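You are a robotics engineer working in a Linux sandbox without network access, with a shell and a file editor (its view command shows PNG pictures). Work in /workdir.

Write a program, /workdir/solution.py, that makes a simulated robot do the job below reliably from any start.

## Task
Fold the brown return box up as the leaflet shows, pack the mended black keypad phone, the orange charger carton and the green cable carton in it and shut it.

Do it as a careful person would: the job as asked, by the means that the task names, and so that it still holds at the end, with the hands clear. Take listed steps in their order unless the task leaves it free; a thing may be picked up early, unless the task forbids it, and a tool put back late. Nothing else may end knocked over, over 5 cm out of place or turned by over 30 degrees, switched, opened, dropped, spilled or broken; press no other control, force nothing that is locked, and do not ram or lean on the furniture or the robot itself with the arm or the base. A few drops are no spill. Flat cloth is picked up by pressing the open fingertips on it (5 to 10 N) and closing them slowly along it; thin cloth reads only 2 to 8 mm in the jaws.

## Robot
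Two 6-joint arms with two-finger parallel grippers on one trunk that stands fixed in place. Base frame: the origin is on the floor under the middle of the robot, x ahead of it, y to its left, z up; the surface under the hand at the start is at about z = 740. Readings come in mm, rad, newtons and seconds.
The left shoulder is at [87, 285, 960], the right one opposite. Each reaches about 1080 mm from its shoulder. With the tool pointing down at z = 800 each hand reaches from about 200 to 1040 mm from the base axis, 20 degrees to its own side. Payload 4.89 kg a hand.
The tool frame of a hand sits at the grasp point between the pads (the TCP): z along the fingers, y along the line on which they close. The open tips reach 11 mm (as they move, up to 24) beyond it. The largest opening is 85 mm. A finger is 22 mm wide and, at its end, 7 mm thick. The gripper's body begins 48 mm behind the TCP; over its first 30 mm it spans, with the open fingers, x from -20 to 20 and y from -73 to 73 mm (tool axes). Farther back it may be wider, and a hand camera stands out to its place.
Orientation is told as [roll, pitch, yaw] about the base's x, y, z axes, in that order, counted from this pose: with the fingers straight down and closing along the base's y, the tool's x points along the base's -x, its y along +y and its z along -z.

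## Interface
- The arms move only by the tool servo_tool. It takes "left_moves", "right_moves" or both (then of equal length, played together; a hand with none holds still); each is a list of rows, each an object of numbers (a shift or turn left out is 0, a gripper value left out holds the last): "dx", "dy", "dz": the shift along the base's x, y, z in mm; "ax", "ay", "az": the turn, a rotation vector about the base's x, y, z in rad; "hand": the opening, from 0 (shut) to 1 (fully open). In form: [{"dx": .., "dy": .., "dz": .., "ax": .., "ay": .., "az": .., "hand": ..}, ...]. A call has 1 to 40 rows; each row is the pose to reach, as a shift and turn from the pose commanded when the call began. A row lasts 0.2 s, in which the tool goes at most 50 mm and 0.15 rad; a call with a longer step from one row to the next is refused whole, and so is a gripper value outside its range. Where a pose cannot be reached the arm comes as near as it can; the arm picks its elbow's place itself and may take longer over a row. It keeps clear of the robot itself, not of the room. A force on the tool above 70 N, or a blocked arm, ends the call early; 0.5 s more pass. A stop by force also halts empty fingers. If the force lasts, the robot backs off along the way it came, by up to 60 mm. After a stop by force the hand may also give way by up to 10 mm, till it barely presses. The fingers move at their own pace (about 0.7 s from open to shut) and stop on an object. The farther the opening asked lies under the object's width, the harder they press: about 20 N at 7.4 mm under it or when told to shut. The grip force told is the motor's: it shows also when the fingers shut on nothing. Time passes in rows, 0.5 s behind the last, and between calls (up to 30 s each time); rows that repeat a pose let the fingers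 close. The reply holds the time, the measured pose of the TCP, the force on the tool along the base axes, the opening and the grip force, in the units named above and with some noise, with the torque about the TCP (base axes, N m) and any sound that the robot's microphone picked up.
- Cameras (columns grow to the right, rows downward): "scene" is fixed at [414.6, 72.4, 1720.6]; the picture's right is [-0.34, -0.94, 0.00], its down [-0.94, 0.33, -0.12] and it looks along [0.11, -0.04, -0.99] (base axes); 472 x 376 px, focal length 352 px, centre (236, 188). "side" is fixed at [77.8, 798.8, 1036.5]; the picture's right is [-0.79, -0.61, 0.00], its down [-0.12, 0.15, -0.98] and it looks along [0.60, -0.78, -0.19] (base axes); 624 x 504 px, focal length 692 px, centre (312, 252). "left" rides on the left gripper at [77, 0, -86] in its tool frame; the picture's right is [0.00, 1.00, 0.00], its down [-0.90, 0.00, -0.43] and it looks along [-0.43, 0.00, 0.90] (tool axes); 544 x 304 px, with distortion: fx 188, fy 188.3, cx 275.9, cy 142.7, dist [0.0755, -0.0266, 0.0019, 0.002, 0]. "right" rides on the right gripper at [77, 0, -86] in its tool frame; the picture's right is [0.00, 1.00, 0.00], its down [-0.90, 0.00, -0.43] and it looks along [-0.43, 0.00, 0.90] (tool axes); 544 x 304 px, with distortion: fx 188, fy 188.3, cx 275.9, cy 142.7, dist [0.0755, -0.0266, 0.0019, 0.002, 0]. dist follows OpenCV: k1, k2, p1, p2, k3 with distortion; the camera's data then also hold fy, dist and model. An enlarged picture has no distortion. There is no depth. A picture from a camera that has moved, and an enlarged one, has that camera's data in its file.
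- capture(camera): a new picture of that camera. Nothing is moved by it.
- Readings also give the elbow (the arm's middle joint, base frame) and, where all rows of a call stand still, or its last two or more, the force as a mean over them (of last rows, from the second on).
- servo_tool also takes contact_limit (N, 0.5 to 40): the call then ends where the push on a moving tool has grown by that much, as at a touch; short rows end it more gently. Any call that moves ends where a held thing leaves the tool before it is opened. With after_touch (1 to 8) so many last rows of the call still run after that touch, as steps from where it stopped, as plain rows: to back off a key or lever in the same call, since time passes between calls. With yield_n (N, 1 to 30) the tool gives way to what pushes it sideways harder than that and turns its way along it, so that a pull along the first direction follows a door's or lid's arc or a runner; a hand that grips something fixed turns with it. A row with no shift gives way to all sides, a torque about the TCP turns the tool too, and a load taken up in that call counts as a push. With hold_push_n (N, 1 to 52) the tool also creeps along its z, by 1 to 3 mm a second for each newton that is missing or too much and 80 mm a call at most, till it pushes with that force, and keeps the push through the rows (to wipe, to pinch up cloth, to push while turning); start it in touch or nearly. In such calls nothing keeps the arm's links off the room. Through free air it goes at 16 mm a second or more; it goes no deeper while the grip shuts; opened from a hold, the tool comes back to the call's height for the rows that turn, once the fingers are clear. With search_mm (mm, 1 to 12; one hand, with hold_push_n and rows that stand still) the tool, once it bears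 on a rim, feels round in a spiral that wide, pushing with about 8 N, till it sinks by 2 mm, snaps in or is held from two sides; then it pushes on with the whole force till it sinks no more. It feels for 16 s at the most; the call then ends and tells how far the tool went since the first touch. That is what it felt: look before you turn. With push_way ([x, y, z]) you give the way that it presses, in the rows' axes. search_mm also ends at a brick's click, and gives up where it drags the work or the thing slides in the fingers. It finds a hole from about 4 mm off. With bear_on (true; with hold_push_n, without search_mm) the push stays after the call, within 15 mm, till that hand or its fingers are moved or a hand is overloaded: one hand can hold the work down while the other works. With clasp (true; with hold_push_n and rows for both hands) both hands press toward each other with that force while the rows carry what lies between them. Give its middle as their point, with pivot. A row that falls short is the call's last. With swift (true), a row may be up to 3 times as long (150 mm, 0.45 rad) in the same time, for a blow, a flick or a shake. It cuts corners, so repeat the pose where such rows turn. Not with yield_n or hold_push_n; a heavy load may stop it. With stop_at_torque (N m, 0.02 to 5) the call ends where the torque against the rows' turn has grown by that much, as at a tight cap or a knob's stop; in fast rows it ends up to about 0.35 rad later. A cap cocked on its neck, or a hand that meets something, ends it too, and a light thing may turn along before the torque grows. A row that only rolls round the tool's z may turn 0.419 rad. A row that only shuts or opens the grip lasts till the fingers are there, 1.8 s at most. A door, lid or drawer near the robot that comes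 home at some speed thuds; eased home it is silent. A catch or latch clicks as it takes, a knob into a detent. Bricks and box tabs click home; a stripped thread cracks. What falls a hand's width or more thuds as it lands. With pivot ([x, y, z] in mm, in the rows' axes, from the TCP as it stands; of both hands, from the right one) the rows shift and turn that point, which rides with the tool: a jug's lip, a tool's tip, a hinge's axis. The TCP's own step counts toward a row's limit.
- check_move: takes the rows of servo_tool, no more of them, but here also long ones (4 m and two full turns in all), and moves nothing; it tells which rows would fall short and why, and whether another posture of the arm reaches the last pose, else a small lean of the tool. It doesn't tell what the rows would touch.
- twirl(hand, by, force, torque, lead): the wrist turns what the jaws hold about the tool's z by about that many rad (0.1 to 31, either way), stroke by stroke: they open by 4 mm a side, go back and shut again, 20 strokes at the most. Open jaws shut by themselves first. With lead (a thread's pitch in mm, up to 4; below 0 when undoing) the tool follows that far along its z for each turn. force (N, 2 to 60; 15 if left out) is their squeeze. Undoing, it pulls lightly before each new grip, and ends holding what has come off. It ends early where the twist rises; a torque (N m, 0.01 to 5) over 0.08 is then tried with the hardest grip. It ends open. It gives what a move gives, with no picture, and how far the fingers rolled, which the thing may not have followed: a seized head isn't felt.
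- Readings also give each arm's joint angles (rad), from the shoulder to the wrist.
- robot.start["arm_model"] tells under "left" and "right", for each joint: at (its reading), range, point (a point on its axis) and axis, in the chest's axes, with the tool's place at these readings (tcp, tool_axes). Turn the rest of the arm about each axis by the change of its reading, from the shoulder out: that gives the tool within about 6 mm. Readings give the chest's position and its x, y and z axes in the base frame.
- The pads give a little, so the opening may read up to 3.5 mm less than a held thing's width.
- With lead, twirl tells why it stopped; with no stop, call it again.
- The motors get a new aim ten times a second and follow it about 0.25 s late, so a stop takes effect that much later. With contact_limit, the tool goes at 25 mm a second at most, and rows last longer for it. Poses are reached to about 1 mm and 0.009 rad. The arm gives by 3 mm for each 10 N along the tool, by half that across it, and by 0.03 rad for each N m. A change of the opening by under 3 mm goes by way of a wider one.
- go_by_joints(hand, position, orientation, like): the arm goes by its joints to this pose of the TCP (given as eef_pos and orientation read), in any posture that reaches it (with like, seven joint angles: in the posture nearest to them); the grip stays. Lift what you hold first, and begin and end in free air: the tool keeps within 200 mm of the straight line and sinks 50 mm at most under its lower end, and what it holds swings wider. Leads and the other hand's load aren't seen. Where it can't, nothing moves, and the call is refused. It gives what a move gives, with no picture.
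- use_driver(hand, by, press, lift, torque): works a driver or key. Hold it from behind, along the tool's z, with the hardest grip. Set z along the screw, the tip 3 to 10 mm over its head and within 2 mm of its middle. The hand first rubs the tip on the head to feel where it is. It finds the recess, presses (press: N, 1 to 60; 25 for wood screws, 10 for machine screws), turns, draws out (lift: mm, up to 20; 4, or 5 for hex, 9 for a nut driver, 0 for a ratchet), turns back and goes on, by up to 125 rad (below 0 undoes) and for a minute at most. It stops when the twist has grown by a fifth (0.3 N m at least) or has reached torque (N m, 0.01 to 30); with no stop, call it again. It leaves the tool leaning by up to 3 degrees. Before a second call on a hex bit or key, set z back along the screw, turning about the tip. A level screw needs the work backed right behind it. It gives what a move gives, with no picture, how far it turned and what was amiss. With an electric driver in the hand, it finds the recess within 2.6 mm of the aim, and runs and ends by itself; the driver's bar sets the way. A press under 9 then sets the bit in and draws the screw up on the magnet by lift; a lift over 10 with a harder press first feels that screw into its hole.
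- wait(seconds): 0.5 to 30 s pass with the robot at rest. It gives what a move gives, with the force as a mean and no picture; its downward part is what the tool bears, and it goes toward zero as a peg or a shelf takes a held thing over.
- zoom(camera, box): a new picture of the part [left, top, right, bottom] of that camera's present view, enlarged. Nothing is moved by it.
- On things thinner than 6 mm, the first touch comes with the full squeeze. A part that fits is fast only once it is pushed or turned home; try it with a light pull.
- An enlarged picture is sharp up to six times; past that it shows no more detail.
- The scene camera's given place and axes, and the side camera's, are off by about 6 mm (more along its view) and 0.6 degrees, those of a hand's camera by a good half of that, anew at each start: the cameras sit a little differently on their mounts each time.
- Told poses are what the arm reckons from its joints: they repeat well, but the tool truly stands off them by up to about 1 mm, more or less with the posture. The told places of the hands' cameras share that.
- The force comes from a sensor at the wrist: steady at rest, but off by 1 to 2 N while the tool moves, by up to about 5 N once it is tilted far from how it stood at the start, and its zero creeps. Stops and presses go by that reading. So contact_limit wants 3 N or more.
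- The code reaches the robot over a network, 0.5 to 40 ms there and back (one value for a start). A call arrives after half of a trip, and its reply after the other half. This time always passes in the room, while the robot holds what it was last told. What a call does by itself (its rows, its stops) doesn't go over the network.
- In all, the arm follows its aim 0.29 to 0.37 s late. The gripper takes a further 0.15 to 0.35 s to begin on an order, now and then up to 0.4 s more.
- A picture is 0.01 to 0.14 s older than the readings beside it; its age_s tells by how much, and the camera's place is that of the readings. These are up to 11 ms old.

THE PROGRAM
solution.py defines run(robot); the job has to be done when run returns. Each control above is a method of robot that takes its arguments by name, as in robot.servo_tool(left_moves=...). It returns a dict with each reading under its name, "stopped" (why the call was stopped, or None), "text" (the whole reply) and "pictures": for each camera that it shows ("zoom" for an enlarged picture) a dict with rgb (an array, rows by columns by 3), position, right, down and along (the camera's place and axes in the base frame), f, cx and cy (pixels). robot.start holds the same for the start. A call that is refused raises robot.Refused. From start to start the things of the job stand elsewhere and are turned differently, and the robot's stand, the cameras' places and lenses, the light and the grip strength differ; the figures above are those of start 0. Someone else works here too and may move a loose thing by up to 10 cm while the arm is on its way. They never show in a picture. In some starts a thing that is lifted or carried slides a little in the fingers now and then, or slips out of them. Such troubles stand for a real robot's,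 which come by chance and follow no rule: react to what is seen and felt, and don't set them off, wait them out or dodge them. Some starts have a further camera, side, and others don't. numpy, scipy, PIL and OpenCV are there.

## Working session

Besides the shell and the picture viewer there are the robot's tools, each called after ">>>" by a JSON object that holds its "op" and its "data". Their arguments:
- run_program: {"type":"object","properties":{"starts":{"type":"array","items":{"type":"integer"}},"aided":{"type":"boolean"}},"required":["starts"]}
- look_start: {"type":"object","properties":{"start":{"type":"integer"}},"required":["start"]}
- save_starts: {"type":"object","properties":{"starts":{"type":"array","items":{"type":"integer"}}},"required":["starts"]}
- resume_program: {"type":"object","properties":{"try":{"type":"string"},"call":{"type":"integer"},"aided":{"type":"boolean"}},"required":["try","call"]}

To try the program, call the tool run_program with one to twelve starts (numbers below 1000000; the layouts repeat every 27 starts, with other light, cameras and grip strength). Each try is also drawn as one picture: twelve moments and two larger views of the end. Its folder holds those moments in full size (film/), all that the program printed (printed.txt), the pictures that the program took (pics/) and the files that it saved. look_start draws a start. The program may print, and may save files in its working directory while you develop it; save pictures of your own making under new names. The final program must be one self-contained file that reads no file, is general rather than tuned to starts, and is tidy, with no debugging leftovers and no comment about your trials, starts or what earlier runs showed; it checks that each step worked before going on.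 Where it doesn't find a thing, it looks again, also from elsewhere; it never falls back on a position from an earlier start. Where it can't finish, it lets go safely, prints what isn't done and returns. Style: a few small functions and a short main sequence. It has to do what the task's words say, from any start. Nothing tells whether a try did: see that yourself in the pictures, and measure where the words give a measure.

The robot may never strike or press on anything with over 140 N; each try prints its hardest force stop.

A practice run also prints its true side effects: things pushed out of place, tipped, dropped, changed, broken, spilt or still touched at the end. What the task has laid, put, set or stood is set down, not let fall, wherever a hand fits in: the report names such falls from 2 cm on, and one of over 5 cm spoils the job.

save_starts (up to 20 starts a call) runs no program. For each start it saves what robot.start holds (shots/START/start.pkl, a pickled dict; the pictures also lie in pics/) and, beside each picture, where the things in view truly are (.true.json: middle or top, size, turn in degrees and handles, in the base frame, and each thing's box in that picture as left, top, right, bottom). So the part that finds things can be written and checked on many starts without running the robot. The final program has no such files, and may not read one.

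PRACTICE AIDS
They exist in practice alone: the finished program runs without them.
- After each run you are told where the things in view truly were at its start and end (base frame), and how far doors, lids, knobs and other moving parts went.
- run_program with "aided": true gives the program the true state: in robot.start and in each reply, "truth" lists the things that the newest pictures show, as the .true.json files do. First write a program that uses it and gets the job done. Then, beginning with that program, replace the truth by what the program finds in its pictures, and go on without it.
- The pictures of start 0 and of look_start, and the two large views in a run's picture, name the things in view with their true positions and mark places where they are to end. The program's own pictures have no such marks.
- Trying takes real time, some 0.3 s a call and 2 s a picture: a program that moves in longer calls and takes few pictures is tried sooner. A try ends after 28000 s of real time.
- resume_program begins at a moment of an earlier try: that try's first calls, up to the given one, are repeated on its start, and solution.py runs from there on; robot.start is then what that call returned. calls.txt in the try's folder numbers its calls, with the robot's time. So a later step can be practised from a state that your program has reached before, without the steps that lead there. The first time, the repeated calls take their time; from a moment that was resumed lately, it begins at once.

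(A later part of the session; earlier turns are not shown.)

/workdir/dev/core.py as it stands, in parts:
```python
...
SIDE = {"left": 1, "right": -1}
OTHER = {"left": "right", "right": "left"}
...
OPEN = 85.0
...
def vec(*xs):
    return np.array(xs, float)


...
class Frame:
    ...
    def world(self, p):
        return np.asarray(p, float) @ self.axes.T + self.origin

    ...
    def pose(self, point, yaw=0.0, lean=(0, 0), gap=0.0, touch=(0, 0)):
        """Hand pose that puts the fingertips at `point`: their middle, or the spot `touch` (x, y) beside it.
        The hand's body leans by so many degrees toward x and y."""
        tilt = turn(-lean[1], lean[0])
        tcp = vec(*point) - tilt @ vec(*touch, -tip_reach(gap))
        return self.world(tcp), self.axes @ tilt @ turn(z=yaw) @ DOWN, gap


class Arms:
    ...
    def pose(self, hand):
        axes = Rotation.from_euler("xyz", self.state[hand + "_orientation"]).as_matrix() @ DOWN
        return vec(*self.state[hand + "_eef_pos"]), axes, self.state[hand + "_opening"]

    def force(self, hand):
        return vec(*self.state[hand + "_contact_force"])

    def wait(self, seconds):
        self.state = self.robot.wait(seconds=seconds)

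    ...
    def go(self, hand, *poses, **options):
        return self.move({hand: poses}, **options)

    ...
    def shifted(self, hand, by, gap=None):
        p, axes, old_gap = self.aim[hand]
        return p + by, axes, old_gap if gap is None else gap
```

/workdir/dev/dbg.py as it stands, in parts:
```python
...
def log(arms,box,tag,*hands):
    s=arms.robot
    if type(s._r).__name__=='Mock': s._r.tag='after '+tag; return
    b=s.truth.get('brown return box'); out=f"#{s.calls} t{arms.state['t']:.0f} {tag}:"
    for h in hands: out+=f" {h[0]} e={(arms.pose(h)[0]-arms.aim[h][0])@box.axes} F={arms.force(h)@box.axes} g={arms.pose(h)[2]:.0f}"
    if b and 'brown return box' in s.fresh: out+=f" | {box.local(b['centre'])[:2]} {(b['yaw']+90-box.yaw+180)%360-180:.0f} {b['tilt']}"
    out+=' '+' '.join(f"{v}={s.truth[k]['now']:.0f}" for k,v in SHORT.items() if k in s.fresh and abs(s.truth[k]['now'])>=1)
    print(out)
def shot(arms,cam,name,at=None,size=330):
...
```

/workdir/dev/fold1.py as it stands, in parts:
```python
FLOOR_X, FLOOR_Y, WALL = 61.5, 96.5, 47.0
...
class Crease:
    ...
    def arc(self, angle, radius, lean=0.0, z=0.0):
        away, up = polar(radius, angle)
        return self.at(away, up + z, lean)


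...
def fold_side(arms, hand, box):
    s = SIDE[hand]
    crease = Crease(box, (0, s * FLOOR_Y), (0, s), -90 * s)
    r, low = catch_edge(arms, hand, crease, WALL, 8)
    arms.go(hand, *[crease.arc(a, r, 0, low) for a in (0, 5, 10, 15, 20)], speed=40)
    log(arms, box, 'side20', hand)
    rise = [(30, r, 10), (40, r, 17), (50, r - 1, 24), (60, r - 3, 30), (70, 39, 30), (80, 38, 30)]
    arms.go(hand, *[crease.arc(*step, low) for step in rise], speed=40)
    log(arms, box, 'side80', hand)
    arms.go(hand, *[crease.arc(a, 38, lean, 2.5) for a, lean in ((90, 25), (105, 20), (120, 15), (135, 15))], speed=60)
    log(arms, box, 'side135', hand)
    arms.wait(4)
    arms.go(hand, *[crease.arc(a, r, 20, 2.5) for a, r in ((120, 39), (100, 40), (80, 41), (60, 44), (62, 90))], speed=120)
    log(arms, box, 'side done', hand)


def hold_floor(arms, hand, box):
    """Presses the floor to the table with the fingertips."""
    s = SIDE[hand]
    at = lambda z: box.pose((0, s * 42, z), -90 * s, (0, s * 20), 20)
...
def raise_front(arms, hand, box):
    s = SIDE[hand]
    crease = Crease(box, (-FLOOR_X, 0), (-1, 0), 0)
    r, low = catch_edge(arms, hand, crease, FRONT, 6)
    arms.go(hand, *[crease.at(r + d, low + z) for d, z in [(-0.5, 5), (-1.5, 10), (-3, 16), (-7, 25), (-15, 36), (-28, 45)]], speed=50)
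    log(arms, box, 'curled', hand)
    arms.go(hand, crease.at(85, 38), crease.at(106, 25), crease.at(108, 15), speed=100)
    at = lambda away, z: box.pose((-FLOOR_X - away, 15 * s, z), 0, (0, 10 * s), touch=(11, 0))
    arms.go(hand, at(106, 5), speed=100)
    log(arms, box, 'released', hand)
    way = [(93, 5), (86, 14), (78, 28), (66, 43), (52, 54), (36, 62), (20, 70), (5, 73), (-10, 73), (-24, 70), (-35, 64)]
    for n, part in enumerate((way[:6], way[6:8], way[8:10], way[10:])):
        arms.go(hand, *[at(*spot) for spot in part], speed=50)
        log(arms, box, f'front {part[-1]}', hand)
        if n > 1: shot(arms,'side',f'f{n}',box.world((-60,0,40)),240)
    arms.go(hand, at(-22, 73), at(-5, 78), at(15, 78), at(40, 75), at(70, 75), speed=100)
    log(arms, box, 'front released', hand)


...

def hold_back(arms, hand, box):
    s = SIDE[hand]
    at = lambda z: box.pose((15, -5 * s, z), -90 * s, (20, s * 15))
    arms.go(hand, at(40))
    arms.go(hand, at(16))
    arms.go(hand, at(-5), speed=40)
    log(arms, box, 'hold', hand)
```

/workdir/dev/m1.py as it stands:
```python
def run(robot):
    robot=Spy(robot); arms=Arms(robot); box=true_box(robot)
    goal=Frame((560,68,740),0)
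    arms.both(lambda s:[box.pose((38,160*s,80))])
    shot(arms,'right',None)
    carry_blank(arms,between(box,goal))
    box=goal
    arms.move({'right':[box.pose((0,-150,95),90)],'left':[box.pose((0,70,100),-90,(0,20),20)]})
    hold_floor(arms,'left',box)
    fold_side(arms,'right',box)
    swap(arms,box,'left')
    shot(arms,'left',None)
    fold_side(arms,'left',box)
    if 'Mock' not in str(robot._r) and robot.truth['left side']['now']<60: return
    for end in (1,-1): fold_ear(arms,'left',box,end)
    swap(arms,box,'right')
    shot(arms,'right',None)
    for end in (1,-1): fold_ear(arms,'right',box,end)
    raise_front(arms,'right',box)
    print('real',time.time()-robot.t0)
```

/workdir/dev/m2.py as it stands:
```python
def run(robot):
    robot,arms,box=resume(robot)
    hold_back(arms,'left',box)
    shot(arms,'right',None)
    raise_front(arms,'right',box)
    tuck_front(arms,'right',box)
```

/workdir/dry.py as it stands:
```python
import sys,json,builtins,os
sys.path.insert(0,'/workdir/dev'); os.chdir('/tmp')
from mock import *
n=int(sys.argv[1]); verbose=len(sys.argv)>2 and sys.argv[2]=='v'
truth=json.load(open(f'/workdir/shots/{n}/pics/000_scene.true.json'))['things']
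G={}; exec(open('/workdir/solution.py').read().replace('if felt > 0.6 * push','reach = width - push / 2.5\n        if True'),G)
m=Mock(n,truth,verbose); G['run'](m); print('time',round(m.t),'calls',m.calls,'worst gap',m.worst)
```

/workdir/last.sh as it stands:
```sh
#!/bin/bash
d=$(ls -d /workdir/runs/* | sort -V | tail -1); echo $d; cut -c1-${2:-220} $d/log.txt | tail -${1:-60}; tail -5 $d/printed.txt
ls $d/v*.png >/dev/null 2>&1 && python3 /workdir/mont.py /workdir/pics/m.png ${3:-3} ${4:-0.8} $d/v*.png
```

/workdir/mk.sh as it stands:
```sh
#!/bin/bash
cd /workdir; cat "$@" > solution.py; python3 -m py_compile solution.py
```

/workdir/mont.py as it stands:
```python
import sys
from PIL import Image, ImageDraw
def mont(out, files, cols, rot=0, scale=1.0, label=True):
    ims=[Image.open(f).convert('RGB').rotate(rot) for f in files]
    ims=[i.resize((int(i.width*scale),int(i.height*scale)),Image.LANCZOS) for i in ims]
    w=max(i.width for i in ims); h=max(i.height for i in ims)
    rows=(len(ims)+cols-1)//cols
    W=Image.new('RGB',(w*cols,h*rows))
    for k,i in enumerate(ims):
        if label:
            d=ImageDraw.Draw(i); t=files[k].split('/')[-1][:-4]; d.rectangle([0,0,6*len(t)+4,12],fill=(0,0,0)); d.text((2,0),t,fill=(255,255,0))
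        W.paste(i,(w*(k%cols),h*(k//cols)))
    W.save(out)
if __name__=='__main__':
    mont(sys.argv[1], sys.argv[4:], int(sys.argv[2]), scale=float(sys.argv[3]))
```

View /workdir/pics/m.png

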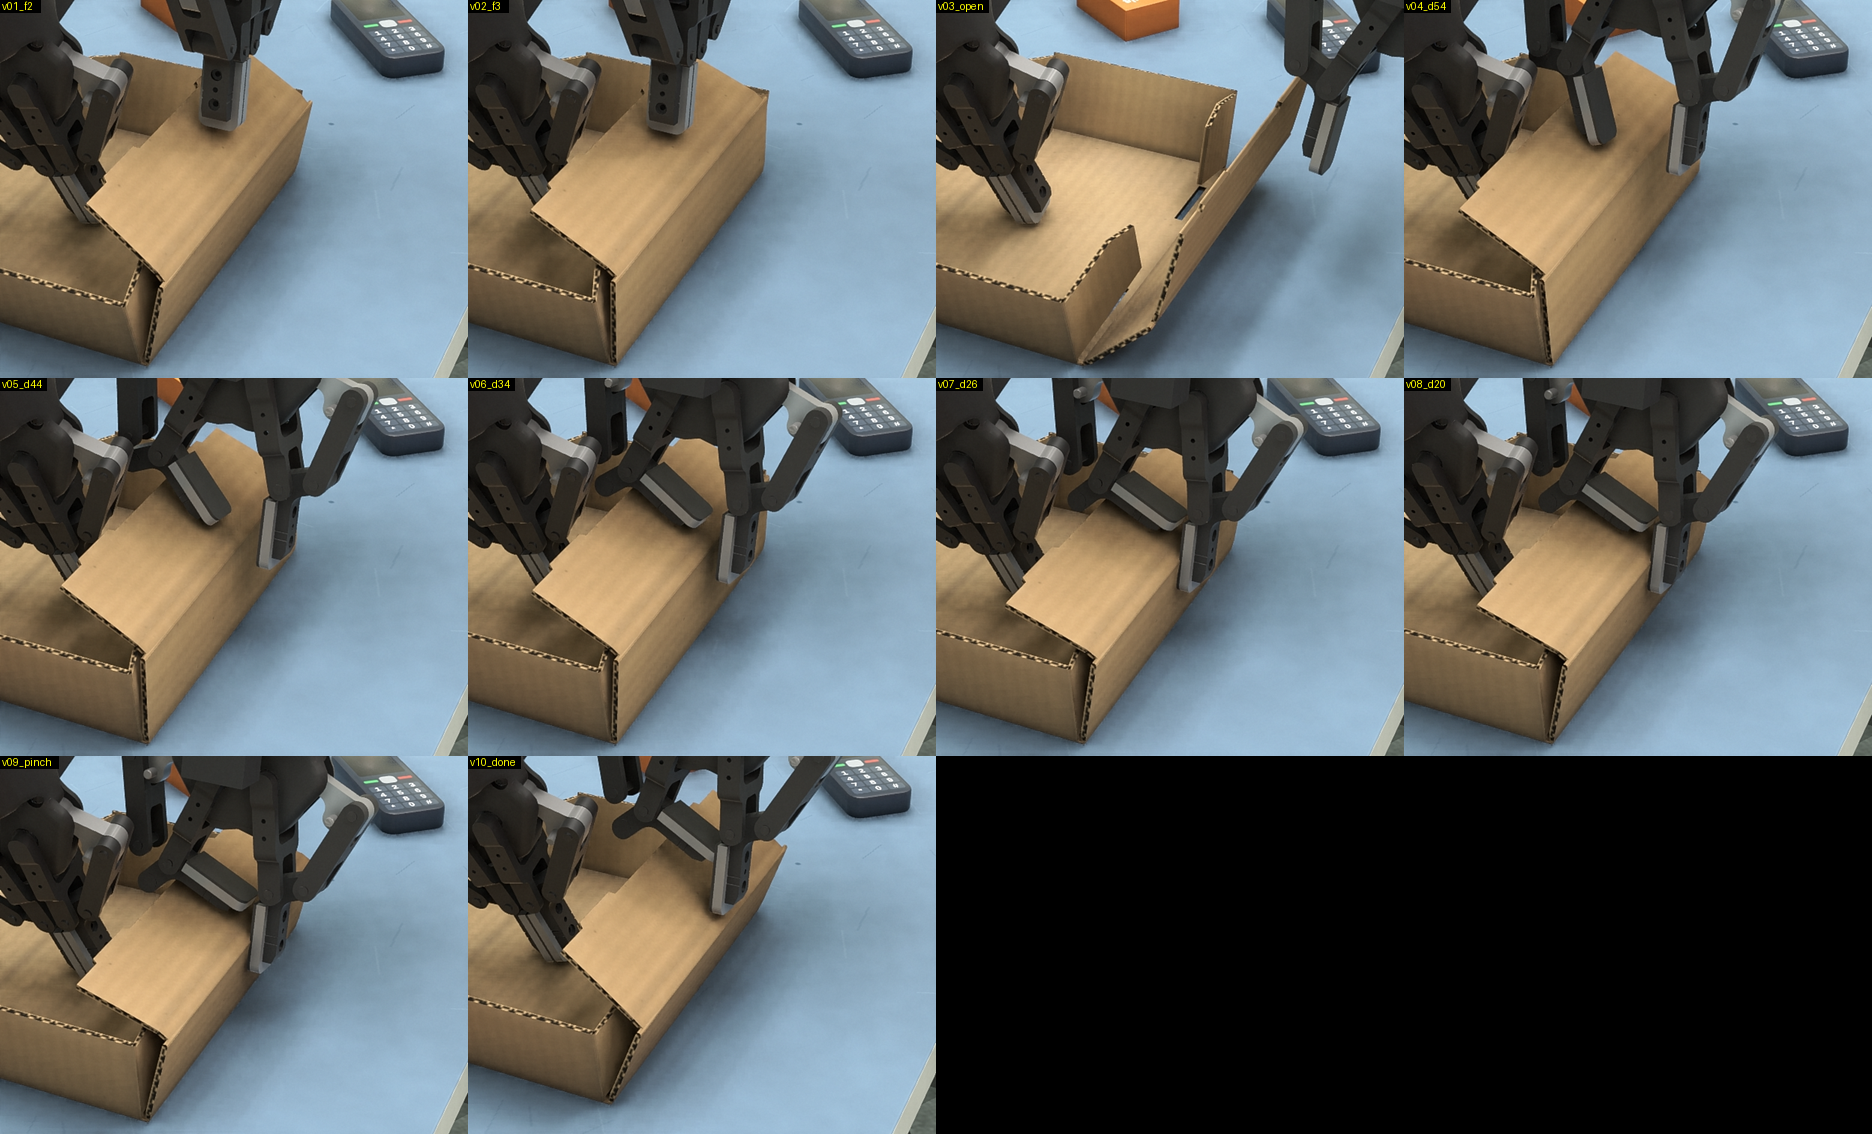

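```bash
cd /workdir
python3 - <<'EOF'
s=open('dev/fold1.py').read()
i=s.index("    at = lambda away, z: box.pose((-FLOOR_X - away, 15 * s")
j=s.index('def hold_back')
s=s[:i]+'''    at = lambda away, z: box.pose((-FLOOR_X - away, 27 * s, z), 0, (0, 12 * s), touch=(11, 0))
    arms.go(hand, at(106, 5), speed=100)
    log(arms, box, 'released', hand)
    way = [(93, 5), (86, 14), (78, 28), (66, 43), (52, 55), (36, 64), (20, 72), (5, 75), (-10, 75), (-24, 72), (-37, 65)]
    arms.go(hand, *[at(*spot) for spot in way], speed=60)
    log(arms, box, f'front', hand)
    for spot in [(-45, 56), (-48, 48), (-48, 40), (-47, 32), (-46, 24)]:
        arms.go(hand, at(*spot), speed=40)
        log(arms, box, f'press {spot}', hand)
        shot(arms,'side',f'p{spot[1]}',box.world((-50,0,40)),240)


def tuck_front(arms, hand, box):
    s = SIDE[hand]
    other = OTHER[hand]
    at = lambda x, z, gap: box.pose((x, 45 * s, z), -90 * s, (-3, 20 * s), gap)
    arms.go(hand, box.pose((15, 5 * s, 60), -90 * s, (20, s * 15)), box.pose((0, 45 * s, 85), -90 * s, (10, s * 20), 60), at(-48, 80, 60))
    log(arms, box, 'holder gone', other)
    arms.go(hand, at(-48, 21, 60), speed=80)
    log(arms, box, 'straddled', hand, other)
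    shot(arms,'side','straddle',box.world((-50,0,40)),240)
    arms.go(hand, at(-52, 21, 35), speed=20)
    log(arms, box, 'gap35', hand, other)
    arms.go(hand, at(-56, 21, 22), speed=20)
    log(arms, box, 'gap22', hand, other)
    shot(arms,'side','gap22',box.world((-50,0,40)),240)
    arms.go(hand, at(-56, 21, 0), speed=20)
    log(arms, box, 'pinched', hand, other)
    shot(arms,'side','pinched',box.world((-50,0,40)),240)
    arms.go(other, arms.shifted(other, vec(10, 0, 10)), arms.shifted(other, vec(10, 0, 60)), box.pose((0, -150 * s, 110)))
    arms.go(hand, at(-56, 21, 26), speed=40)
    arms.go(hand, at(-56, 90, 26))
    log(arms, box, 'opened', hand)
    shot(arms,'side','done',box.world((-50,0,30)),240)


'''+s[j:]
open('dev/fold1.py','w').write(s)
EOF
sed -i "s/tuck_front(arms,'right'/tuck_front(arms,'left'/" dev/m2.py
./mk.sh dev/core.py dev/dbg.py dev/fold1.py dev/m2.py && python3 dry.py 24 v | tail -22
```

```text
  5 t=  8.3 after hold             r  n= 2 gap= 103 low=  34 lim=0.84 w2=[1.24, 1.57]
  6 t=  9.2 after hold             r  n= 2 gap= 105 low=  28 lim=0.84 w2=[1.24, 1.57]
  7 t=  9.9 after hold             r  n= 1 gap= 105 low=  27 lim=0.84 w2=[1.24, 1.57]
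  8 t= 11.0 after hold             r  n= 3 gap=  96 low=  27 lim=0.86 w2=[1.24, 1.57]
  9 t= 13.1 after edge low=-2.3 reach=-2.4 push=0.0 r  n= 8 gap=  72 low=  32 lim=0.91 w2=[1.24, 1.57]
 10 t= 14.4 after curled           r  n= 4 gap=  86 low=  44 lim=0.85 w2=[1.24, 1.57]
 11 t= 15.3 after curled           r  n= 2 gap= 117 low=  32 lim=0.63 w2=[1.24, 1.42]
 12 t= 20.0 after released         r  n=21 gap=  28 low=  32 lim=0.91 w2=[1.24, 1.4]
 13 t= 20.9 after front            r  n= 2 gap=  20 low=  83 lim=0.92 w2=[1.24, 1.39]
 14 t= 21.8 after press (-45, 56)  r  n= 2 gap=  15 low=  75 lim=0.92 w2=[1.24, 1.39]
 15 t= 22.5 after press (-48, 48)  r  n= 1 gap=  12 low=  67 lim=0.92 w2=[1.24, 1.39]
 16 t= 23.2 after press (-48, 40)  r  n= 1 gap=   9 low=  59 lim=0.91 w2=[1.24, 1.39] HANDS
 17 t= 23.9 after press (-47, 32)  r  n= 1 gap=   7 low=  51 lim=0.91 w2=[1.24, 1.39] HANDS
 18 t= 25.6 after press (-46, 24)  l  n= 6 gap=   3 low=  49 lim=0.67 w2=[1.24, 1.39] HANDS
 19 t= 26.9 after holder gone      l  n= 4 gap=  27 low=  44 lim=0.65 w2=[1.24, 1.39]
 20 t= 27.8 after straddled        l  n= 2 gap=  38 low=  43 lim=0.63 w2=[1.24, 1.39]
 21 t= 28.7 after gap35            l  n= 2 gap=  41 low=  45 lim=0.62 w2=[1.24, 1.39]
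 22 t= 29.4 after gap22            l  n= 1 gap=  42 low=  45 lim=0.62 w2=[1.24, 1.39]
 23 t= 31.1 after pinched          r  n= 6 gap=  30 low=  61 lim=0.62 w2=[1.24, 1.57]
 24 t= 31.8 after pinched          l  n= 1 gap= 129 low=  45 lim=0.62 w2=[1.24, 1.57]
 25 t= 32.7 after pinched          l  n= 2 gap= 128 low=  79 lim=0.66 w2=[1.24, 1.57]
time 33 calls 25 worst gap (np.float64(3.312616568777276), 'after press (-46, 24)')
```

```bash
cd /workdir && sed -i 's/(-FLOOR_X - away, 27 \* s, z), 0, (0, 12 \* s)/(-FLOOR_X - away, 42 * s, z), 0, (0, 15 * s)/; s/box.pose((x, 45 \* s, z), -90 \* s, (-3, 20 \* s), gap)/box.pose((x, 25 * s, z), -90 * s, (-3, 18 * s), gap)/; s/box.pose((0, 45 \* s, 85)/box.pose((0, 35 * s, 85)/' dev/fold1.py && ./mk.sh dev/core.py dev/dbg.py dev/fold1.py dev/m2.py && python3 dry.py 24 v | tail -16
```

```text
 11 t= 15.5 after curled           r  n= 3 gap= 118 low=  31 lim=0.56 w2=[1.24, 1.37]
 12 t= 20.2 after released         r  n=21 gap=  42 low=  31 lim=0.85 w2=[1.24, 1.35]
 13 t= 21.1 after front            r  n= 2 gap=  36 low=  82 lim=0.86 w2=[1.24, 1.34]
 14 t= 22.0 after press (-45, 56)  r  n= 2 gap=  32 low=  74 lim=0.86 w2=[1.24, 1.34]
 15 t= 22.7 after press (-48, 48)  r  n= 1 gap=  28 low=  66 lim=0.86 w2=[1.24, 1.34]
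 16 t= 23.4 after press (-48, 40)  r  n= 1 gap=  26 low=  58 lim=0.85 w2=[1.24, 1.34]
 17 t= 24.1 after press (-47, 32)  r  n= 1 gap=  23 low=  50 lim=0.85 w2=[1.24, 1.34]
 18 t= 25.8 after press (-46, 24)  l  n= 6 gap=  18 low=  49 lim=0.71 w2=[1.28, 1.34]
 19 t= 27.1 after holder gone      l  n= 4 gap=  26 low=  45 lim=0.68 w2=[1.28, 1.34]
 20 t= 28.0 after straddled        l  n= 2 gap=  34 low=  44 lim=0.67 w2=[1.28, 1.34]
 21 t= 28.9 after gap35            l  n= 2 gap=  37 low=  45 lim=0.66 w2=[1.28, 1.34]
 22 t= 29.6 after gap22            l  n= 1 gap=  38 low=  46 lim=0.66 w2=[1.28, 1.34]
 23 t= 31.3 after pinched          r  n= 6 gap=  27 low=  60 lim=0.66 w2=[1.28, 1.57]
 24 t= 32.0 after pinched          l  n= 1 gap= 106 low=  46 lim=0.66 w2=[1.28, 1.57]
 25 t= 32.9 after pinched          l  n= 2 gap= 105 low=  80 lim=0.70 w2=[1.28, 1.57]
time 33 calls 25 worst gap (np.float64(18.368967294622873), 'after press (-46, 24)')
```

>>> {"op": "resume_program", "data": {"try": "021_start24", "call": 53, "aided": true}}

```text
start 24: the program ran to its end; ended at 144 s after 38 calls; force stops 1, the hardest at 71 N; side effects: return box front is still touched; return box inner is still touched; picture: runs/025_start24/film.png
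truly, at the start (base frame, mm): brown return box middle [524.0, 34.0, 741.0], turned -95.0 degrees; mended black keypad phone middle [507.0, -213.0, 748.0], turned -139.0 degrees; brown return box inside top [525.0, 34.0, 743.0], turned -95.0 degrees; orange charger carton middle [645.0, -195.0, 752.0], turned 56.0 degrees; green cable carton middle [777.0, -201.0, 749.0], turned -100.0 degrees; brown return box left side middle [535.0, 153.0, 741.0], turned to 0.0 degrees (shut 90.0, open 0.0); brown return box left back ear middle [619.0, 145.0, 741.0], turned to 0.0 degrees (shut 90.0, open 0.0); brown return box back wall middle [609.0, 26.0, 741.0], turned to -0.0 degrees (shut 90.0, open 0.0); brown return box left front ear middle [448.0, 161.0, 741.0], turned to -0.0 degrees (shut 90.0, open 0.0); yellow polishing cloth middle [503.0, -472.0, 760.0], its own corners [[578.0, -421.0, 741.0], [560.0, -513.0, 743.0], [438.0, -547.0, 741.0], [525.0, -409.0, 750.0]], 24% lying open; brown return box front wall middle [439.0, 41.0, 741.0], turned to -0.0 degrees (shut 90.0, open 0.0); brown return box left lid wing middle [701.0, 127.0, 741.0], turned to 0.0 degrees (shut 90.0, open 0.0); brown return box wall top middle [412.0, 44.0, 741.0], turned to -0.0 degrees (shut 90.0, open 0.0); brown return box lid middle [688.0, 19.0, 741.0], turned to -0.0 degrees (shut 90.0, open 0.0); brown return box inner wall middle [386.0, 46.0, 741.0], turned to -0.0 degrees (shut 90.0, open 0.0); green bench cloth middle [724.0, -476.0, 765.0], its own corners [[644.0, -461.0, 755.0], [642.0, -536.0, 745.0], [688.0, -518.0, 767.0], [749.0, -366.0, 741.0]], 22% lying open
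truly, at the end (base frame, mm): brown return box middle [558.0, 77.0, 792.0], turned -85.0 degrees; mended black keypad phone middle [507.0, -213.0, 748.0], turned -139.0 degrees; brown return box inside top [560.0, 77.0, 793.0], turned -85.0 degrees; orange charger carton middle [645.0, -195.0, 752.0], turned 56.0 degrees; green cable carton middle [777.0, -201.0, 749.0], turned -100.0 degrees; brown return box wall top middle [499.0, 72.0, 858.0], turned to 57.2 degrees (shut 90.0, open 0.0); brown return box inner wall middle [525.0, 74.0, 858.0], turned to 39.8 degrees (shut 90.0, open 0.0); brown return box front wall middle [497.0, 72.0, 832.0], turned to 71.3 degrees (shut 90.0, open 0.0); brown return box left front ear middle [504.0, 144.0, 835.0], turned to 91.5 degrees (shut 90.0, open 0.0); brown return box right side middle [573.0, -23.0, 814.0], turned to 79.6 degrees (shut 90.0, open 0.0); brown return box left side middle [555.0, 178.0, 815.0], turned to 80.1 degrees (shut 90.0, open 0.0); brown return box right front ear middle [518.0, 1.0, 835.0], turned to 93.5 degrees (shut 90.0, open 0.0); brown return box right back ear middle [630.0, 8.0, 802.0], turned to 84.1 degrees (shut 90.0, open 0.0); brown return box left back ear middle [617.0, 157.0, 802.0], turned to 83.4 degrees (shut 90.0, open 0.0); brown return box back wall middle [640.0, 85.0, 770.0], turned to 3.8 degrees (shut 90.0, open 0.0); brown return box right lid wing middle [731.0, -17.0, 756.0], turned to 0.1 degrees (shut 90.0, open 0.0)
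truly, parts that move: brown return box left side turns from 90 (shut) to 0 (open) degrees: 0 at the start, 0 to 83.4 on the way, 80.1 at the end; brown return box left back ear turns from 90 (shut) to 0 (open) degrees: 0 at the start, 0 to 83.9 on the way, 83.4 at the end; brown return box back wall turns from 90 (shut) to 0 (open) degrees: -0 at the start, -0 to 3.8 on the way, 3.8 at the end; brown return box left front ear turns from 90 (shut) to 0 (open) degrees: -0 at the start, -0 to 124.9 on the way, 91.5 at the end; brown return box front wall turns from 90 (shut) to 0 (open) degrees: -0 at the start, -0 to 96.3 on the way, 71.3 at the end; brown return box left lid wing turns from 90 (shut) to 0 (open) degrees: 0 at the start, 0 to 0 on the way, 0 at the end; brown return box wall top turns from 90 (shut) to 0 (open) degrees: -0 at the start, -0 to 57.2 on the way, 57.2 at the end; brown return box lid turns from 90 (shut) to 0 (open) degrees: -0 at the start, -0.1 to -0 on the way, -0 at the end
```

```bash
cd /workdir && ./last.sh 40 220 3 0.85
```

```text
/workdir/runs/025_start24
#5 t98 hold: l e=[ 1.3  0.  10.3] F=[-7.3  2.2 25.7] g=0 | [0. 0.] 0 0 LS=69 RS=67 LFE=83 RFE=84 LBE=84 RBE=84
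#11 t104 edge low=-0.2 reach=-2.4 push=7.3: r e=[-1.2  0.2  0.3] F=[-7.1  0.4  0.8] g=0 | [1. 0.] 0 0 LS=69 RS=67 LFE=83 RFE=84 LBE=84 RBE=84
#12 t107 curled: r e=[-0.9 -0.1  0.8] F=[-6.1  0.2  3.9] g=0 | [3. 0.] 0 0 LS=69 RS=67 LFE=83 RFE=84 LBE=84 RBE=84 WT=43 IW=20
#14 t110 released: r e=[ 0.6 -0.3  0.2] F=[0.4 1.7 1. ] g=0 | [3. 0.] 0 0 LS=69 RS=67 LFE=83 RFE=84 LBE=84 RBE=84 WT=16 IW=4
#15 t114 front: r e=[1.3 0.  2.6] F=[-0.2  0.9  5.1] g=0 | [3. 0.] 0 0 LS=72 RS=71 LFE=111 RFE=112 LBE=84 RBE=84 FW=90 WT=51 IW=16
#16 t115 press (-45, 56): r e=[ 1.  -0.1  4.6] F=[-3.1 -0.3 11.2] g=0 | [3. 0.] 0 0 LS=77 RS=76 LFE=122 RFE=123 LBE=84 RBE=84 FW=96 WT=52 IW=18
#19 t117 press (-48, 48): r e=[-1.5 -0.1 10.6] F=[-12.5  -3.8  24.9] g=0 | [3. 0.] 0 0 LS=78 RS=77 LFE=123 RFE=125 LBE=84 RBE=84 FW=96 WT=51 IW=23
#21 t118 press (-48, 40): r e=[-1.3 -0.1 16.5] F=[-16.6  -4.9  38.6] g=0 | [3. 0.] 0 0 LS=78 RS=78 LFE=124 RFE=126 LBE=84 RBE=84 FW=96 WT=48 IW=29
#23 t119 press (-47, 32): r e=[-0.9 -0.3 23.1] F=[-18.7  -5.5  52.8] g=0 | [3. 0.] 0 0 LS=79 RS=79 LFE=125 RFE=126 LBE=84 RBE=84 FW=96 WT=48 IW=32
   STOP stopped in row 1 (right hand): the force on the tool passed its limit at 71 N (the readings are from after the stop); the commanded pose is now the measured one
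#25 t120 press (-46, 24): r e=[0. 0. 0.] F=[-2.2  0.5  7.5] g=0 | [5. 0.] 0 0 LS=79 RS=79 LFE=124 RFE=124 LBE=84 RBE=84 FW=95 WT=51 IW=29
#27 t122 holder gone: r e=[ 0.   0.2 -0.2] F=[-1.6  0.8  6.5] g=0 | [5. 0.] 0 0 LS=80 RS=80 LFE=124 RFE=124 LBE=84 RBE=84 FW=95 WT=51 IW=29
#28 t125 straddled: l e=[-0.3 -0.3  0.2] F=[-2.   0.5  4.3] g=65 r e=[ 0.1  0.5 -1.1] F=[-0.4  1.6  4.4] g=0 | [-8.  7.] 5 0 LS=81 RS=81 LFE=125 RFE=125 LBE=84 RBE=84 FW=94 WT=50 IW=35
#30 t126 gap35: l e=[-0.2  0.4  0.1] F=[-3.2  1.2  4.6] g=44 r e=[ 0.   0.2 -1.6] F=[0.  1.6 2.7] g=0 | [1. 8.] 5 0 LS=83 RS=83 LFE=116 RFE=117 LBE=84 RBE=84 FW=87 WT=56 IW=37
#31 t127 gap22: l e=[ 1.4 -0.2 -0.8] F=[2.9 0.8 0.3] g=43 r e=[-0.4  0.3 -1.8] F=[-1.4  1.1  3.1] g=0 | [0. 9.] 6 0 LS=83 RS=83 LFE=115 RFE=116 LBE=84 RBE=84 FW=86 WT=56 IW=38
#33 t133 pinched: l e=[ 1.1 -0.2 -1. ] F=[1.8 0.6 0.9] g=42 r e=[-0.4  0.3 -2. ] F=[-1.1  1.5  2.5] g=0 | [0. 9.] 6 0 LS=83 RS=83 LFE=115 RFE=116 LBE=84 RBE=84 FW=86 WT=56 IW=39
#37 t144 opened: l e=[-0.3  0.1 -1.9] F=[-1.2  1.  -1.4] g=41 | [-4.  8.] 5 16 LS=80 RS=80 LFE=92 RFE=94 LBE=83 RBE=84 FW=71 WT=57 IW=40 BW=4
```

View /workdir/pics/m.png

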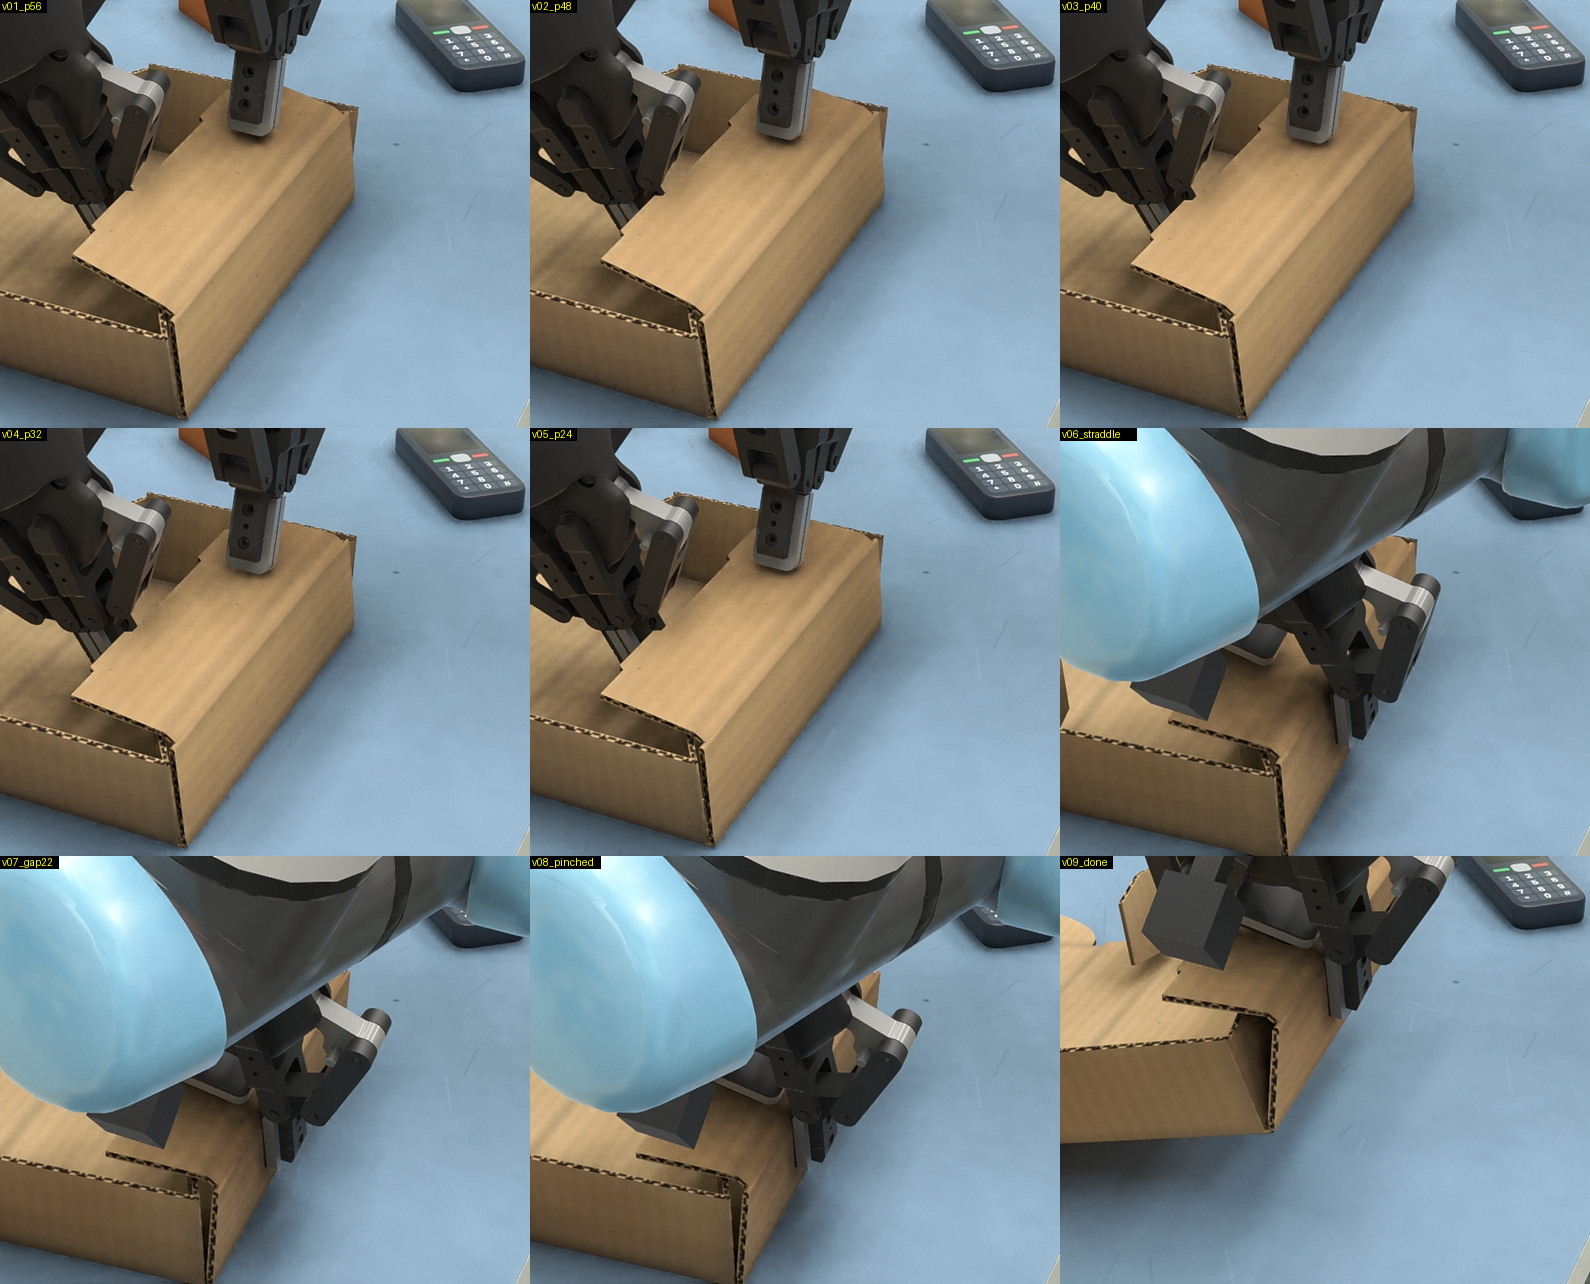

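```bash
cd /workdir
for f in runs/0{05,06,07,08,09,10,11,12,13,14,15,16,17,18,19,20}_start24/log.txt; do grep -E "(LS|RS|side)[= ]*1[3-7][0-9]" -A2 $f | cut -c1-230 | sed "s|^|$(basename $(dirname $f) | cut -c1-3) |" | head -14; done | head -80; cat runs/021_start24/log.txt | cut -c1-200
```

```text
010 push140 [67.8 -0.  29.6] [ 1.8 -1.7  6. ] right side=137 right back ear=-4 right front ear=-4 135
010    released [123.5   0.1  18.5] [-2.1 -0.3  0.6] right side=76 right back ear=-1 right front ear=-1 143
010 back50 [151.6  -0.2  22.2] [-2.6 -0.7  0.8] right side=47 right back ear=-1 right front ear=-1 149
012 #9 t14 side135: r e=[ 1.  -0.2 -0.3] F=[-0.9  1.2  1.4] g=85 | [ 0.1 10. ] 0 0 LS=1 RS=6
012 #11 t21 side done: r e=[ 0.5 -0.5  0.3] F=[0.1 1.2 0.3] g=85 | [ 0.1 10. ] 0 0 LS=1 RS=6
012 #11 t21 end: l e=[ 0.4 -0.4  7.1] F=[-1.1  1.   2.3] g=20 | [ 0.1 10. ] 0 0 LS=1 RS=6
013 #9 t14 side135: r e=[-0.4 -0.2  1. ] F=[-0.3 -0.1  3.1] g=85 | [-0.1  1. ] 0 0 RS=133
013 #11 t21 side done: r e=[ 0.5  0.1 -0.7] F=[-0.1  1.2  0.3] g=85 | [0. 0.] 0 0 RS=76
013 #14 t28 hold: r e=[-0.2  0.2  7.1] F=[-3.9 -1.4 17.1] g=20 | [-0.1  1. ] 0 0 RS=76
013 --
013 #20 t37 side135: l e=[-0.1  0.6  0.8] F=[-1.4  4.  -1. ] g=85 | [1.  0.1] 0 0 LS=132 RS=76
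013 #22 t43 side done: l e=[ 0.5 -0.   0.8] F=[-1.3  0.2 -1.3] g=85 | [1.  0.1] 0 0 LS=76 RS=76
013 #24 t47 ear swept: l e=[5.6 5.1 2.5] F=[15.9 17.7  3.8] g=50 | [-29.2 -21.6] 14 2 LS=104 RS=76 LBE=36 FW=2 WT=2 BW=-8 LID=6
016 #15 t21 side135: r e=[-0.  -0.5  1.2] F=[ 0.9 -0.1  2.5] g=85 | [0.9 1.1] 0 0 LS=1 RS=132 LBE=1
016 #17 t28 side done: r e=[ 0.4  0.3 -0.4] F=[-0.2  1.1  0.5] g=85 | [0.9 1.1] 0 0 LS=1 RS=75 LBE=1
016 #20 t35 hold: r e=[ 0.2 -0.2  6.2] F=[-3.5 -0.8 16.9] g=20 | [0.9 1.1] 0 0 LS=1 RS=75 LBE=1
016 --
016 #26 t44 side135: l e=[0.2 1.1 0.8] F=[-1.   3.5 -0.5] g=85 | [1.  0.1] 0 0 LS=132 RS=75
016 #28 t50 side done: l e=[0.2 0.4 0. ] F=[-1.   0.1 -2. ] g=85 | [1.  0.1] 0 0 LS=76 RS=75
016 #30 t55 ear swept: l e=[-0.4 -0.4 -0.2] F=[ 0.7 -0.6 -0.7] g=0 | [1.  0.1] 0 0 LS=69 RS=75 LBE=165
#5 t5 squeezed: l e=[0.7 1.2 0.4] F=[-0.7  4.7  2. ] g=0 r e=[-0.2 -1.4  0.5] F=[ 0.2 -6.   4. ] g=0 | [0. 0.] 0 0 
#6 t8 carried: l e=[0.1 1.3 0.3] F=[-0.4  5.   0. ] g=0 r e=[-0.3 -1.3 -0.5] F=[-0.3 -5.8  1.3] g=0 | [0. 0.] 0 0 
#7 t10 let go: l e=[ 0.  -0.5 -0.6] F=[ 0.   0.1 -0.1] g=0 r e=[-0.5  0.  -0.4] F=[ 0.5 -0.4 -0.6] g=0 | [-1.  0.] 0 0 
#11 t16 hold: l e=[ 0.1 -0.2  7.9] F=[-5.8  1.2 19.6] g=20 | [-1.  0.] 0 0 
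#16 t21 edge low=-0.3 reach=-3.2 push=7.3: r e=[-0.1 -2.8  0.3] F=[-0.2 -7.5  0. ] g=0 | [0. 0.] 0 0 
#17 t22 side20: r e=[-0.1 -3.2 -0.6] F=[ 1.5 -8.3 -1.5] g=0 | [0. 1.] 0 0 RS=17
#18 t24 side80: r e=[-0.4 -1.3  0.5] F=[ 0.6 -2.1  1.4] g=0 | [0. 2.] 0 0 RS=77
#19 t26 side135: r e=[-0.4 -0.7  0.7] F=[ 0.2 -1.6  1.7] g=0 | [0. 2.] 0 0 RS=133
#21 t32 side done: r e=[-0.6  0.1 -0.2] F=[-0.3  1.9  0. ] g=0 | [0. 2.] 0 0 RS=76
#25 t37 hold: r e=[-0.1  0.2  8.2] F=[-3.8  0.4 20.7] g=20 | [0. 2.] 0 0 RS=76
#31 t42 edge low=-0.3 reach=-3.2 push=11.4: l e=[0.2 3.4 0.5] F=[ 0.6 11.7 -0.1] g=0 | [0. 1.] 0 0 RS=76
#32 t44 side20: l e=[ 0.1  2.5 -0.3] F=[ 2.6  8.2 -1.5] g=0 | [0. 1.] 0 0 LS=18 RS=76
#33 t46 side80: l e=[0.2 1.  0.9] F=[-2.1  4.9 -0.7] g=0 | [1. 0.] 0 0 LS=80 RS=76
#34 t47 side135: l e=[0.  0.4 0.7] F=[-0.1  4.9  0.9] g=0 | [1. 0.] 0 0 LS=135 RS=76
#36 t54 side done: l e=[-0.6 -0.3  0. ] F=[-0.8  0.5 -1.8] g=0 | [1. 0.] 0 0 LS=77 RS=76 LFE=-1 LBE=-1
#38 t60 ear swept: l e=[-0.5 -0.   0.2] F=[ 0.3 -1.1  0.2] g=0 | [1. 1.] 0 0 LS=70 RS=76 LFE=-1 LBE=166
#39 t63 ear done: l e=[-0.4 -0.8  0.7] F=[-0.3  0.4 -1.4] g=0 | [1. 1.] 0 0 LS=70 RS=76 LBE=84
#41 t68 ear swept: l e=[-0.3 -0.1  0.3] F=[-0.2 -0.4  0.2] g=0 | [1. 1.] 0 0 LS=69 RS=76 LFE=164 LBE=84
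#42 t70 ear done: l e=[-0.7 -0.5  0.6] F=[-1.4  0.5 -1.7] g=0 | [1. 1.] 0 0 LS=69 RS=76 LFE=83 LBE=84
#46 t77 hold: l e=[ 0.4 -0.5  8.2] F=[-4.3  1.2 18.7] g=20 | [1. 1.] 0 0 LS=69 RS=76 LFE=83 LBE=84
#49 t84 ear swept: r e=[-0.5  0.4  0.1] F=[0.5 0.7 0. ] g=0 | [1. 1.] 0 0 LS=69 RS=70 LFE=83 LBE=84 RBE=167
#50 t86 ear done: r e=[-0.1  0.3  0.5] F=[ 0.7  1.9 -0.1] g=0 | [1. 1.] 0 0 LS=69 RS=69 LFE=83 LBE=84 RBE=84
#52 t91 ear swept: r e=[-0.1  0.1  0.1] F=[0.3 0.5 0.6] g=0 | [2. 1.] 0 0 LS=69 RS=69 LFE=83 RFE=166 LBE=84 RBE=84
#53 t94 ear done: r e=[-0.2  0.4  0.1] F=[-0.4  1.   0.5] g=0 | [2. 1.] 0 0 LS=69 RS=67 LFE=83 RFE=84 LBE=84 RBE=84
#58 t99 edge low=-0.4 reach=-3.6 push=5.6: r e=[-1.5  0.1  0.7] F=[-5.  -0.4  1.3] g=0 | [2. 1.] 0 0 LS=69 RS=67 LFE=83 RFE=84 LBE=84 RBE=84
#59 t101 front12: r e=[-2.9 -0.7 -0.2] F=[-7.8 -1.7  0.7] g=0 | [4. 1.] 0 0 LS=69 RS=67 LFE=83 RFE=84 LBE=84 RBE=84 FW=6 WT=5 IW=4
#60 t102 front30: r e=[-2.6 -0.5  0.2] F=[-8.6 -1.9  2.3] g=0 | [5. 1.] 1 0 LS=69 RS=67 LFE=83 RFE=84 LBE=84 RBE=84 FW=13 WT=15 IW=14
#61 t104 front60: r e=[-0.7 -0.1  1.2] F=[-2.8  0.   0.3] g=0 | [5. 1.] 1 0 LS=69 RS=67 LFE=83 RFE=84 LBE=84 RBE=84 WT=2 IW=-2
#63 t105 front85: r e=[-0.4 -0.2 -0.4] F=[-1.6 -0.3  0.1] g=0 | [5. 1.] 1 0 LS=69 RS=67 LFE=83 RFE=84 LBE=84 RBE=84 WT=2 IW=-2
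real 161.1168704032898grep: runs/005_start24/log.txt: No such file or directory
```

```bash
cd /workdir && python3 - <<'EOF'
s=open('dev/fold1.py').read()
s=s.replace('''    log(arms, box, 'side135', hand)
    arms.wait(4)
    arms.go(hand, *[crease.arc(a, r, 20, 2.5) for a, r in ((120, 39), (100, 40), (80, 41), (60, 44), (62, 90))], speed=120)
''','''    log(arms, box, 'side135', hand)
    for a in (145, 155, 165):
        arms.go(hand, crease.arc(a, 38, 10, 2.5), speed=40)
        log(arms, box, f'side{a}', hand)
        if arms.force(hand)[2] > 22: break
    shot(arms,'side','over',box.world((0,50*s,20)),300)
    arms.wait(3)
    arms.go(hand, *[crease.arc(a, r, 15, 2.5) for a, r in ((145, 39), (125, 39), (105, 40), (85, 42), (65, 46), (65, 90))], speed=120)
''')
s=s.replace('''    for spot in [(-45, 56), (-48, 48), (-48, 40), (-47, 32), (-46, 24)]:
        arms.go(hand, at(*spot), speed=40)
        log(arms, box, f'press {spot}', hand)
        shot(arms,'side',f'p{spot[1]}',box.world((-50,0,40)),240)
''','''    for spot in [(-41, 56), (-44, 48), (-45, 40), (-44, 32), (-43, 24)]:
        arms.go(hand, at(*spot), speed=40)
        log(arms, box, f'press {spot}', hand)
        if spot[1] in (56,40,24): shot(arms,'side',f'p{spot[1]}',box.world((-50,0,40)),240)
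        if arms.force(hand)[2] > 25: return False
    return True
''')
open('dev/fold1.py','w').write(s)
s=open('dev/m1.py').read()
s=s.replace('''    raise_front(arms,'right',box)
''','''    arms.go('left',arms.shifted('left',vec(0,0,30)))
    hold_back(arms,'left',box)
    if raise_front(arms,'right',box): tuck_front(arms,'left',box)
''')
open('dev/m1.py','w').write(s)
EOF
./mk.sh dev/core.py dev/dbg.py dev/fold1.py dev/m1.py && python3 dry.py 24
```

```text
time 117 calls 80 worst gap (np.float64(19.85033325247001), 'after press (-43, 24)')
```

>>> {"op": "run_program", "data": {"starts": [24], "aided": true}}

```text
start 24: the program ran to its end; ended at 132 s after 83 calls; force stops 0; side effects: return box is still touched; return box inner is still touched; picture: runs/026_start24/film.png
truly, at the start (base frame, mm): brown return box middle [524.0, 34.0, 741.0], turned -95.0 degrees; mended black keypad phone middle [507.0, -213.0, 748.0], turned -139.0 degrees; brown return box inside top [525.0, 34.0, 743.0], turned -95.0 degrees; orange charger carton middle [645.0, -195.0, 752.0], turned 56.0 degrees; green cable carton middle [777.0, -201.0, 749.0], turned -100.0 degrees; brown return box left side middle [535.0, 153.0, 741.0], turned to 0.0 degrees (shut 90.0, open 0.0); brown return box left back ear middle [619.0, 145.0, 741.0], turned to 0.0 degrees (shut 90.0, open 0.0); brown return box back wall middle [609.0, 26.0, 741.0], turned to -0.0 degrees (shut 90.0, open 0.0); brown return box left front ear middle [448.0, 161.0, 741.0], turned to -0.0 degrees (shut 90.0, open 0.0); yellow polishing cloth middle [503.0, -472.0, 760.0], its own corners [[578.0, -421.0, 741.0], [560.0, -513.0, 743.0], [438.0, -547.0, 741.0], [525.0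, -409.0, 750.0]], 24% lying open; brown return box front wall middle [439.0, 41.0, 741.0], turned to -0.0 degrees (shut 90.0, open 0.0); brown return box left lid wing middle [701.0, 127.0, 741.0], turned to 0.0 degrees (shut 90.0, open 0.0); brown return box wall top middle [412.0, 44.0, 741.0], turned to -0.0 degrees (shut 90.0, open 0.0); brown return box lid middle [688.0, 19.0, 741.0], turned to -0.0 degrees (shut 90.0, open 0.0); brown return box inner wall middle [386.0, 46.0, 741.0], turned to -0.0 degrees (shut 90.0, open 0.0); green bench cloth middle [724.0, -476.0, 765.0], its own corners [[644.0, -461.0, 755.0], [642.0, -536.0, 745.0], [688.0, -518.0, 767.0], [749.0, -366.0, 741.0]], 22% lying open
truly, at the end (base frame, mm): brown return box middle [568.0, 69.0, 741.0], turned -90.0 degrees; mended black keypad phone middle [507.0, -213.0, 748.0], turned -139.0 degrees; brown return box inside top [570.0, 69.0, 743.0], turned -90.0 degrees; orange charger carton middle [645.0, -195.0, 752.0], turned 56.0 degrees; green cable carton middle [777.0, -201.0, 749.0], turned -100.0 degrees; brown return box right front ear middle [512.0, 2.0, 765.0], turned to 93.6 degrees (shut 90.0, open 0.0); brown return box inner wall middle [529.0, 69.0, 784.0], turned to 23.6 degrees (shut 90.0, open 0.0); brown return box wall top middle [503.0, 69.0, 789.0], turned to 88.2 degrees (shut 90.0, open 0.0); brown return box back wall middle [654.0, 69.0, 741.0], turned to 0.1 degrees (shut 90.0, open 0.0); brown return box front wall middle [503.0, 69.0, 765.0], turned to 80.7 degrees (shut 90.0, open 0.0); brown return box right side middle [569.0, -27.0, 765.0], turned to 90.8 degrees (shut 90.0, open 0.0); brown return box left back ear middle [627.0, 139.0, 765.0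], turned to 89.9 degrees (shut 90.0, open 0.0); brown return box right back ear middle [628.0, -1.0, 764.0], turned to 86.7 degrees (shut 90.0, open 0.0); brown return box left side middle [568.0, 165.0, 765.0], turned to 90.5 degrees (shut 90.0, open 0.0); brown return box left front ear middle [511.0, 136.0, 765.0], turned to 92.3 degrees (shut 90.0, open 0.0); brown return box lid middle [734.0, 69.0, 742.0], turned to -0.1 degrees (shut 90.0, open 0.0)
truly, parts that move: brown return box left side turns from 90 (shut) to 0 (open) degrees: 0 at the start, 0 to 159.4 on the way, 90.5 at the end; brown return box left back ear turns from 90 (shut) to 0 (open) degrees: 0 at the start, -73.7 to 170.7 on the way, 89.9 at the end; brown return box back wall turns from 90 (shut) to 0 (open) degrees: -0 at the start, -0 to 0.2 on the way, 0.1 at the end; brown return box left front ear turns from 90 (shut) to 0 (open) degrees: -0 at the start, -73.7 to 167.3 on the way, 92.3 at the end; brown return box front wall turns from 90 (shut) to 0 (open) degrees: -0 at the start, -0 to 80.7 on the way, 80.7 at the end; brown return box left lid wing turns from 90 (shut) to 0 (open) degrees: 0 at the start, 0 to 0 on the way, -0 at the end; brown return box wall top turns from 90 (shut) to 0 (open) degrees: -0 at the start, -0 to 91 on the way, 88.2 at the end; brown return box lid turns from 90 (shut) to 0 (open) degrees: -0 at the start, -0.1 to 0.2 on the way, -0.1 at the end
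```

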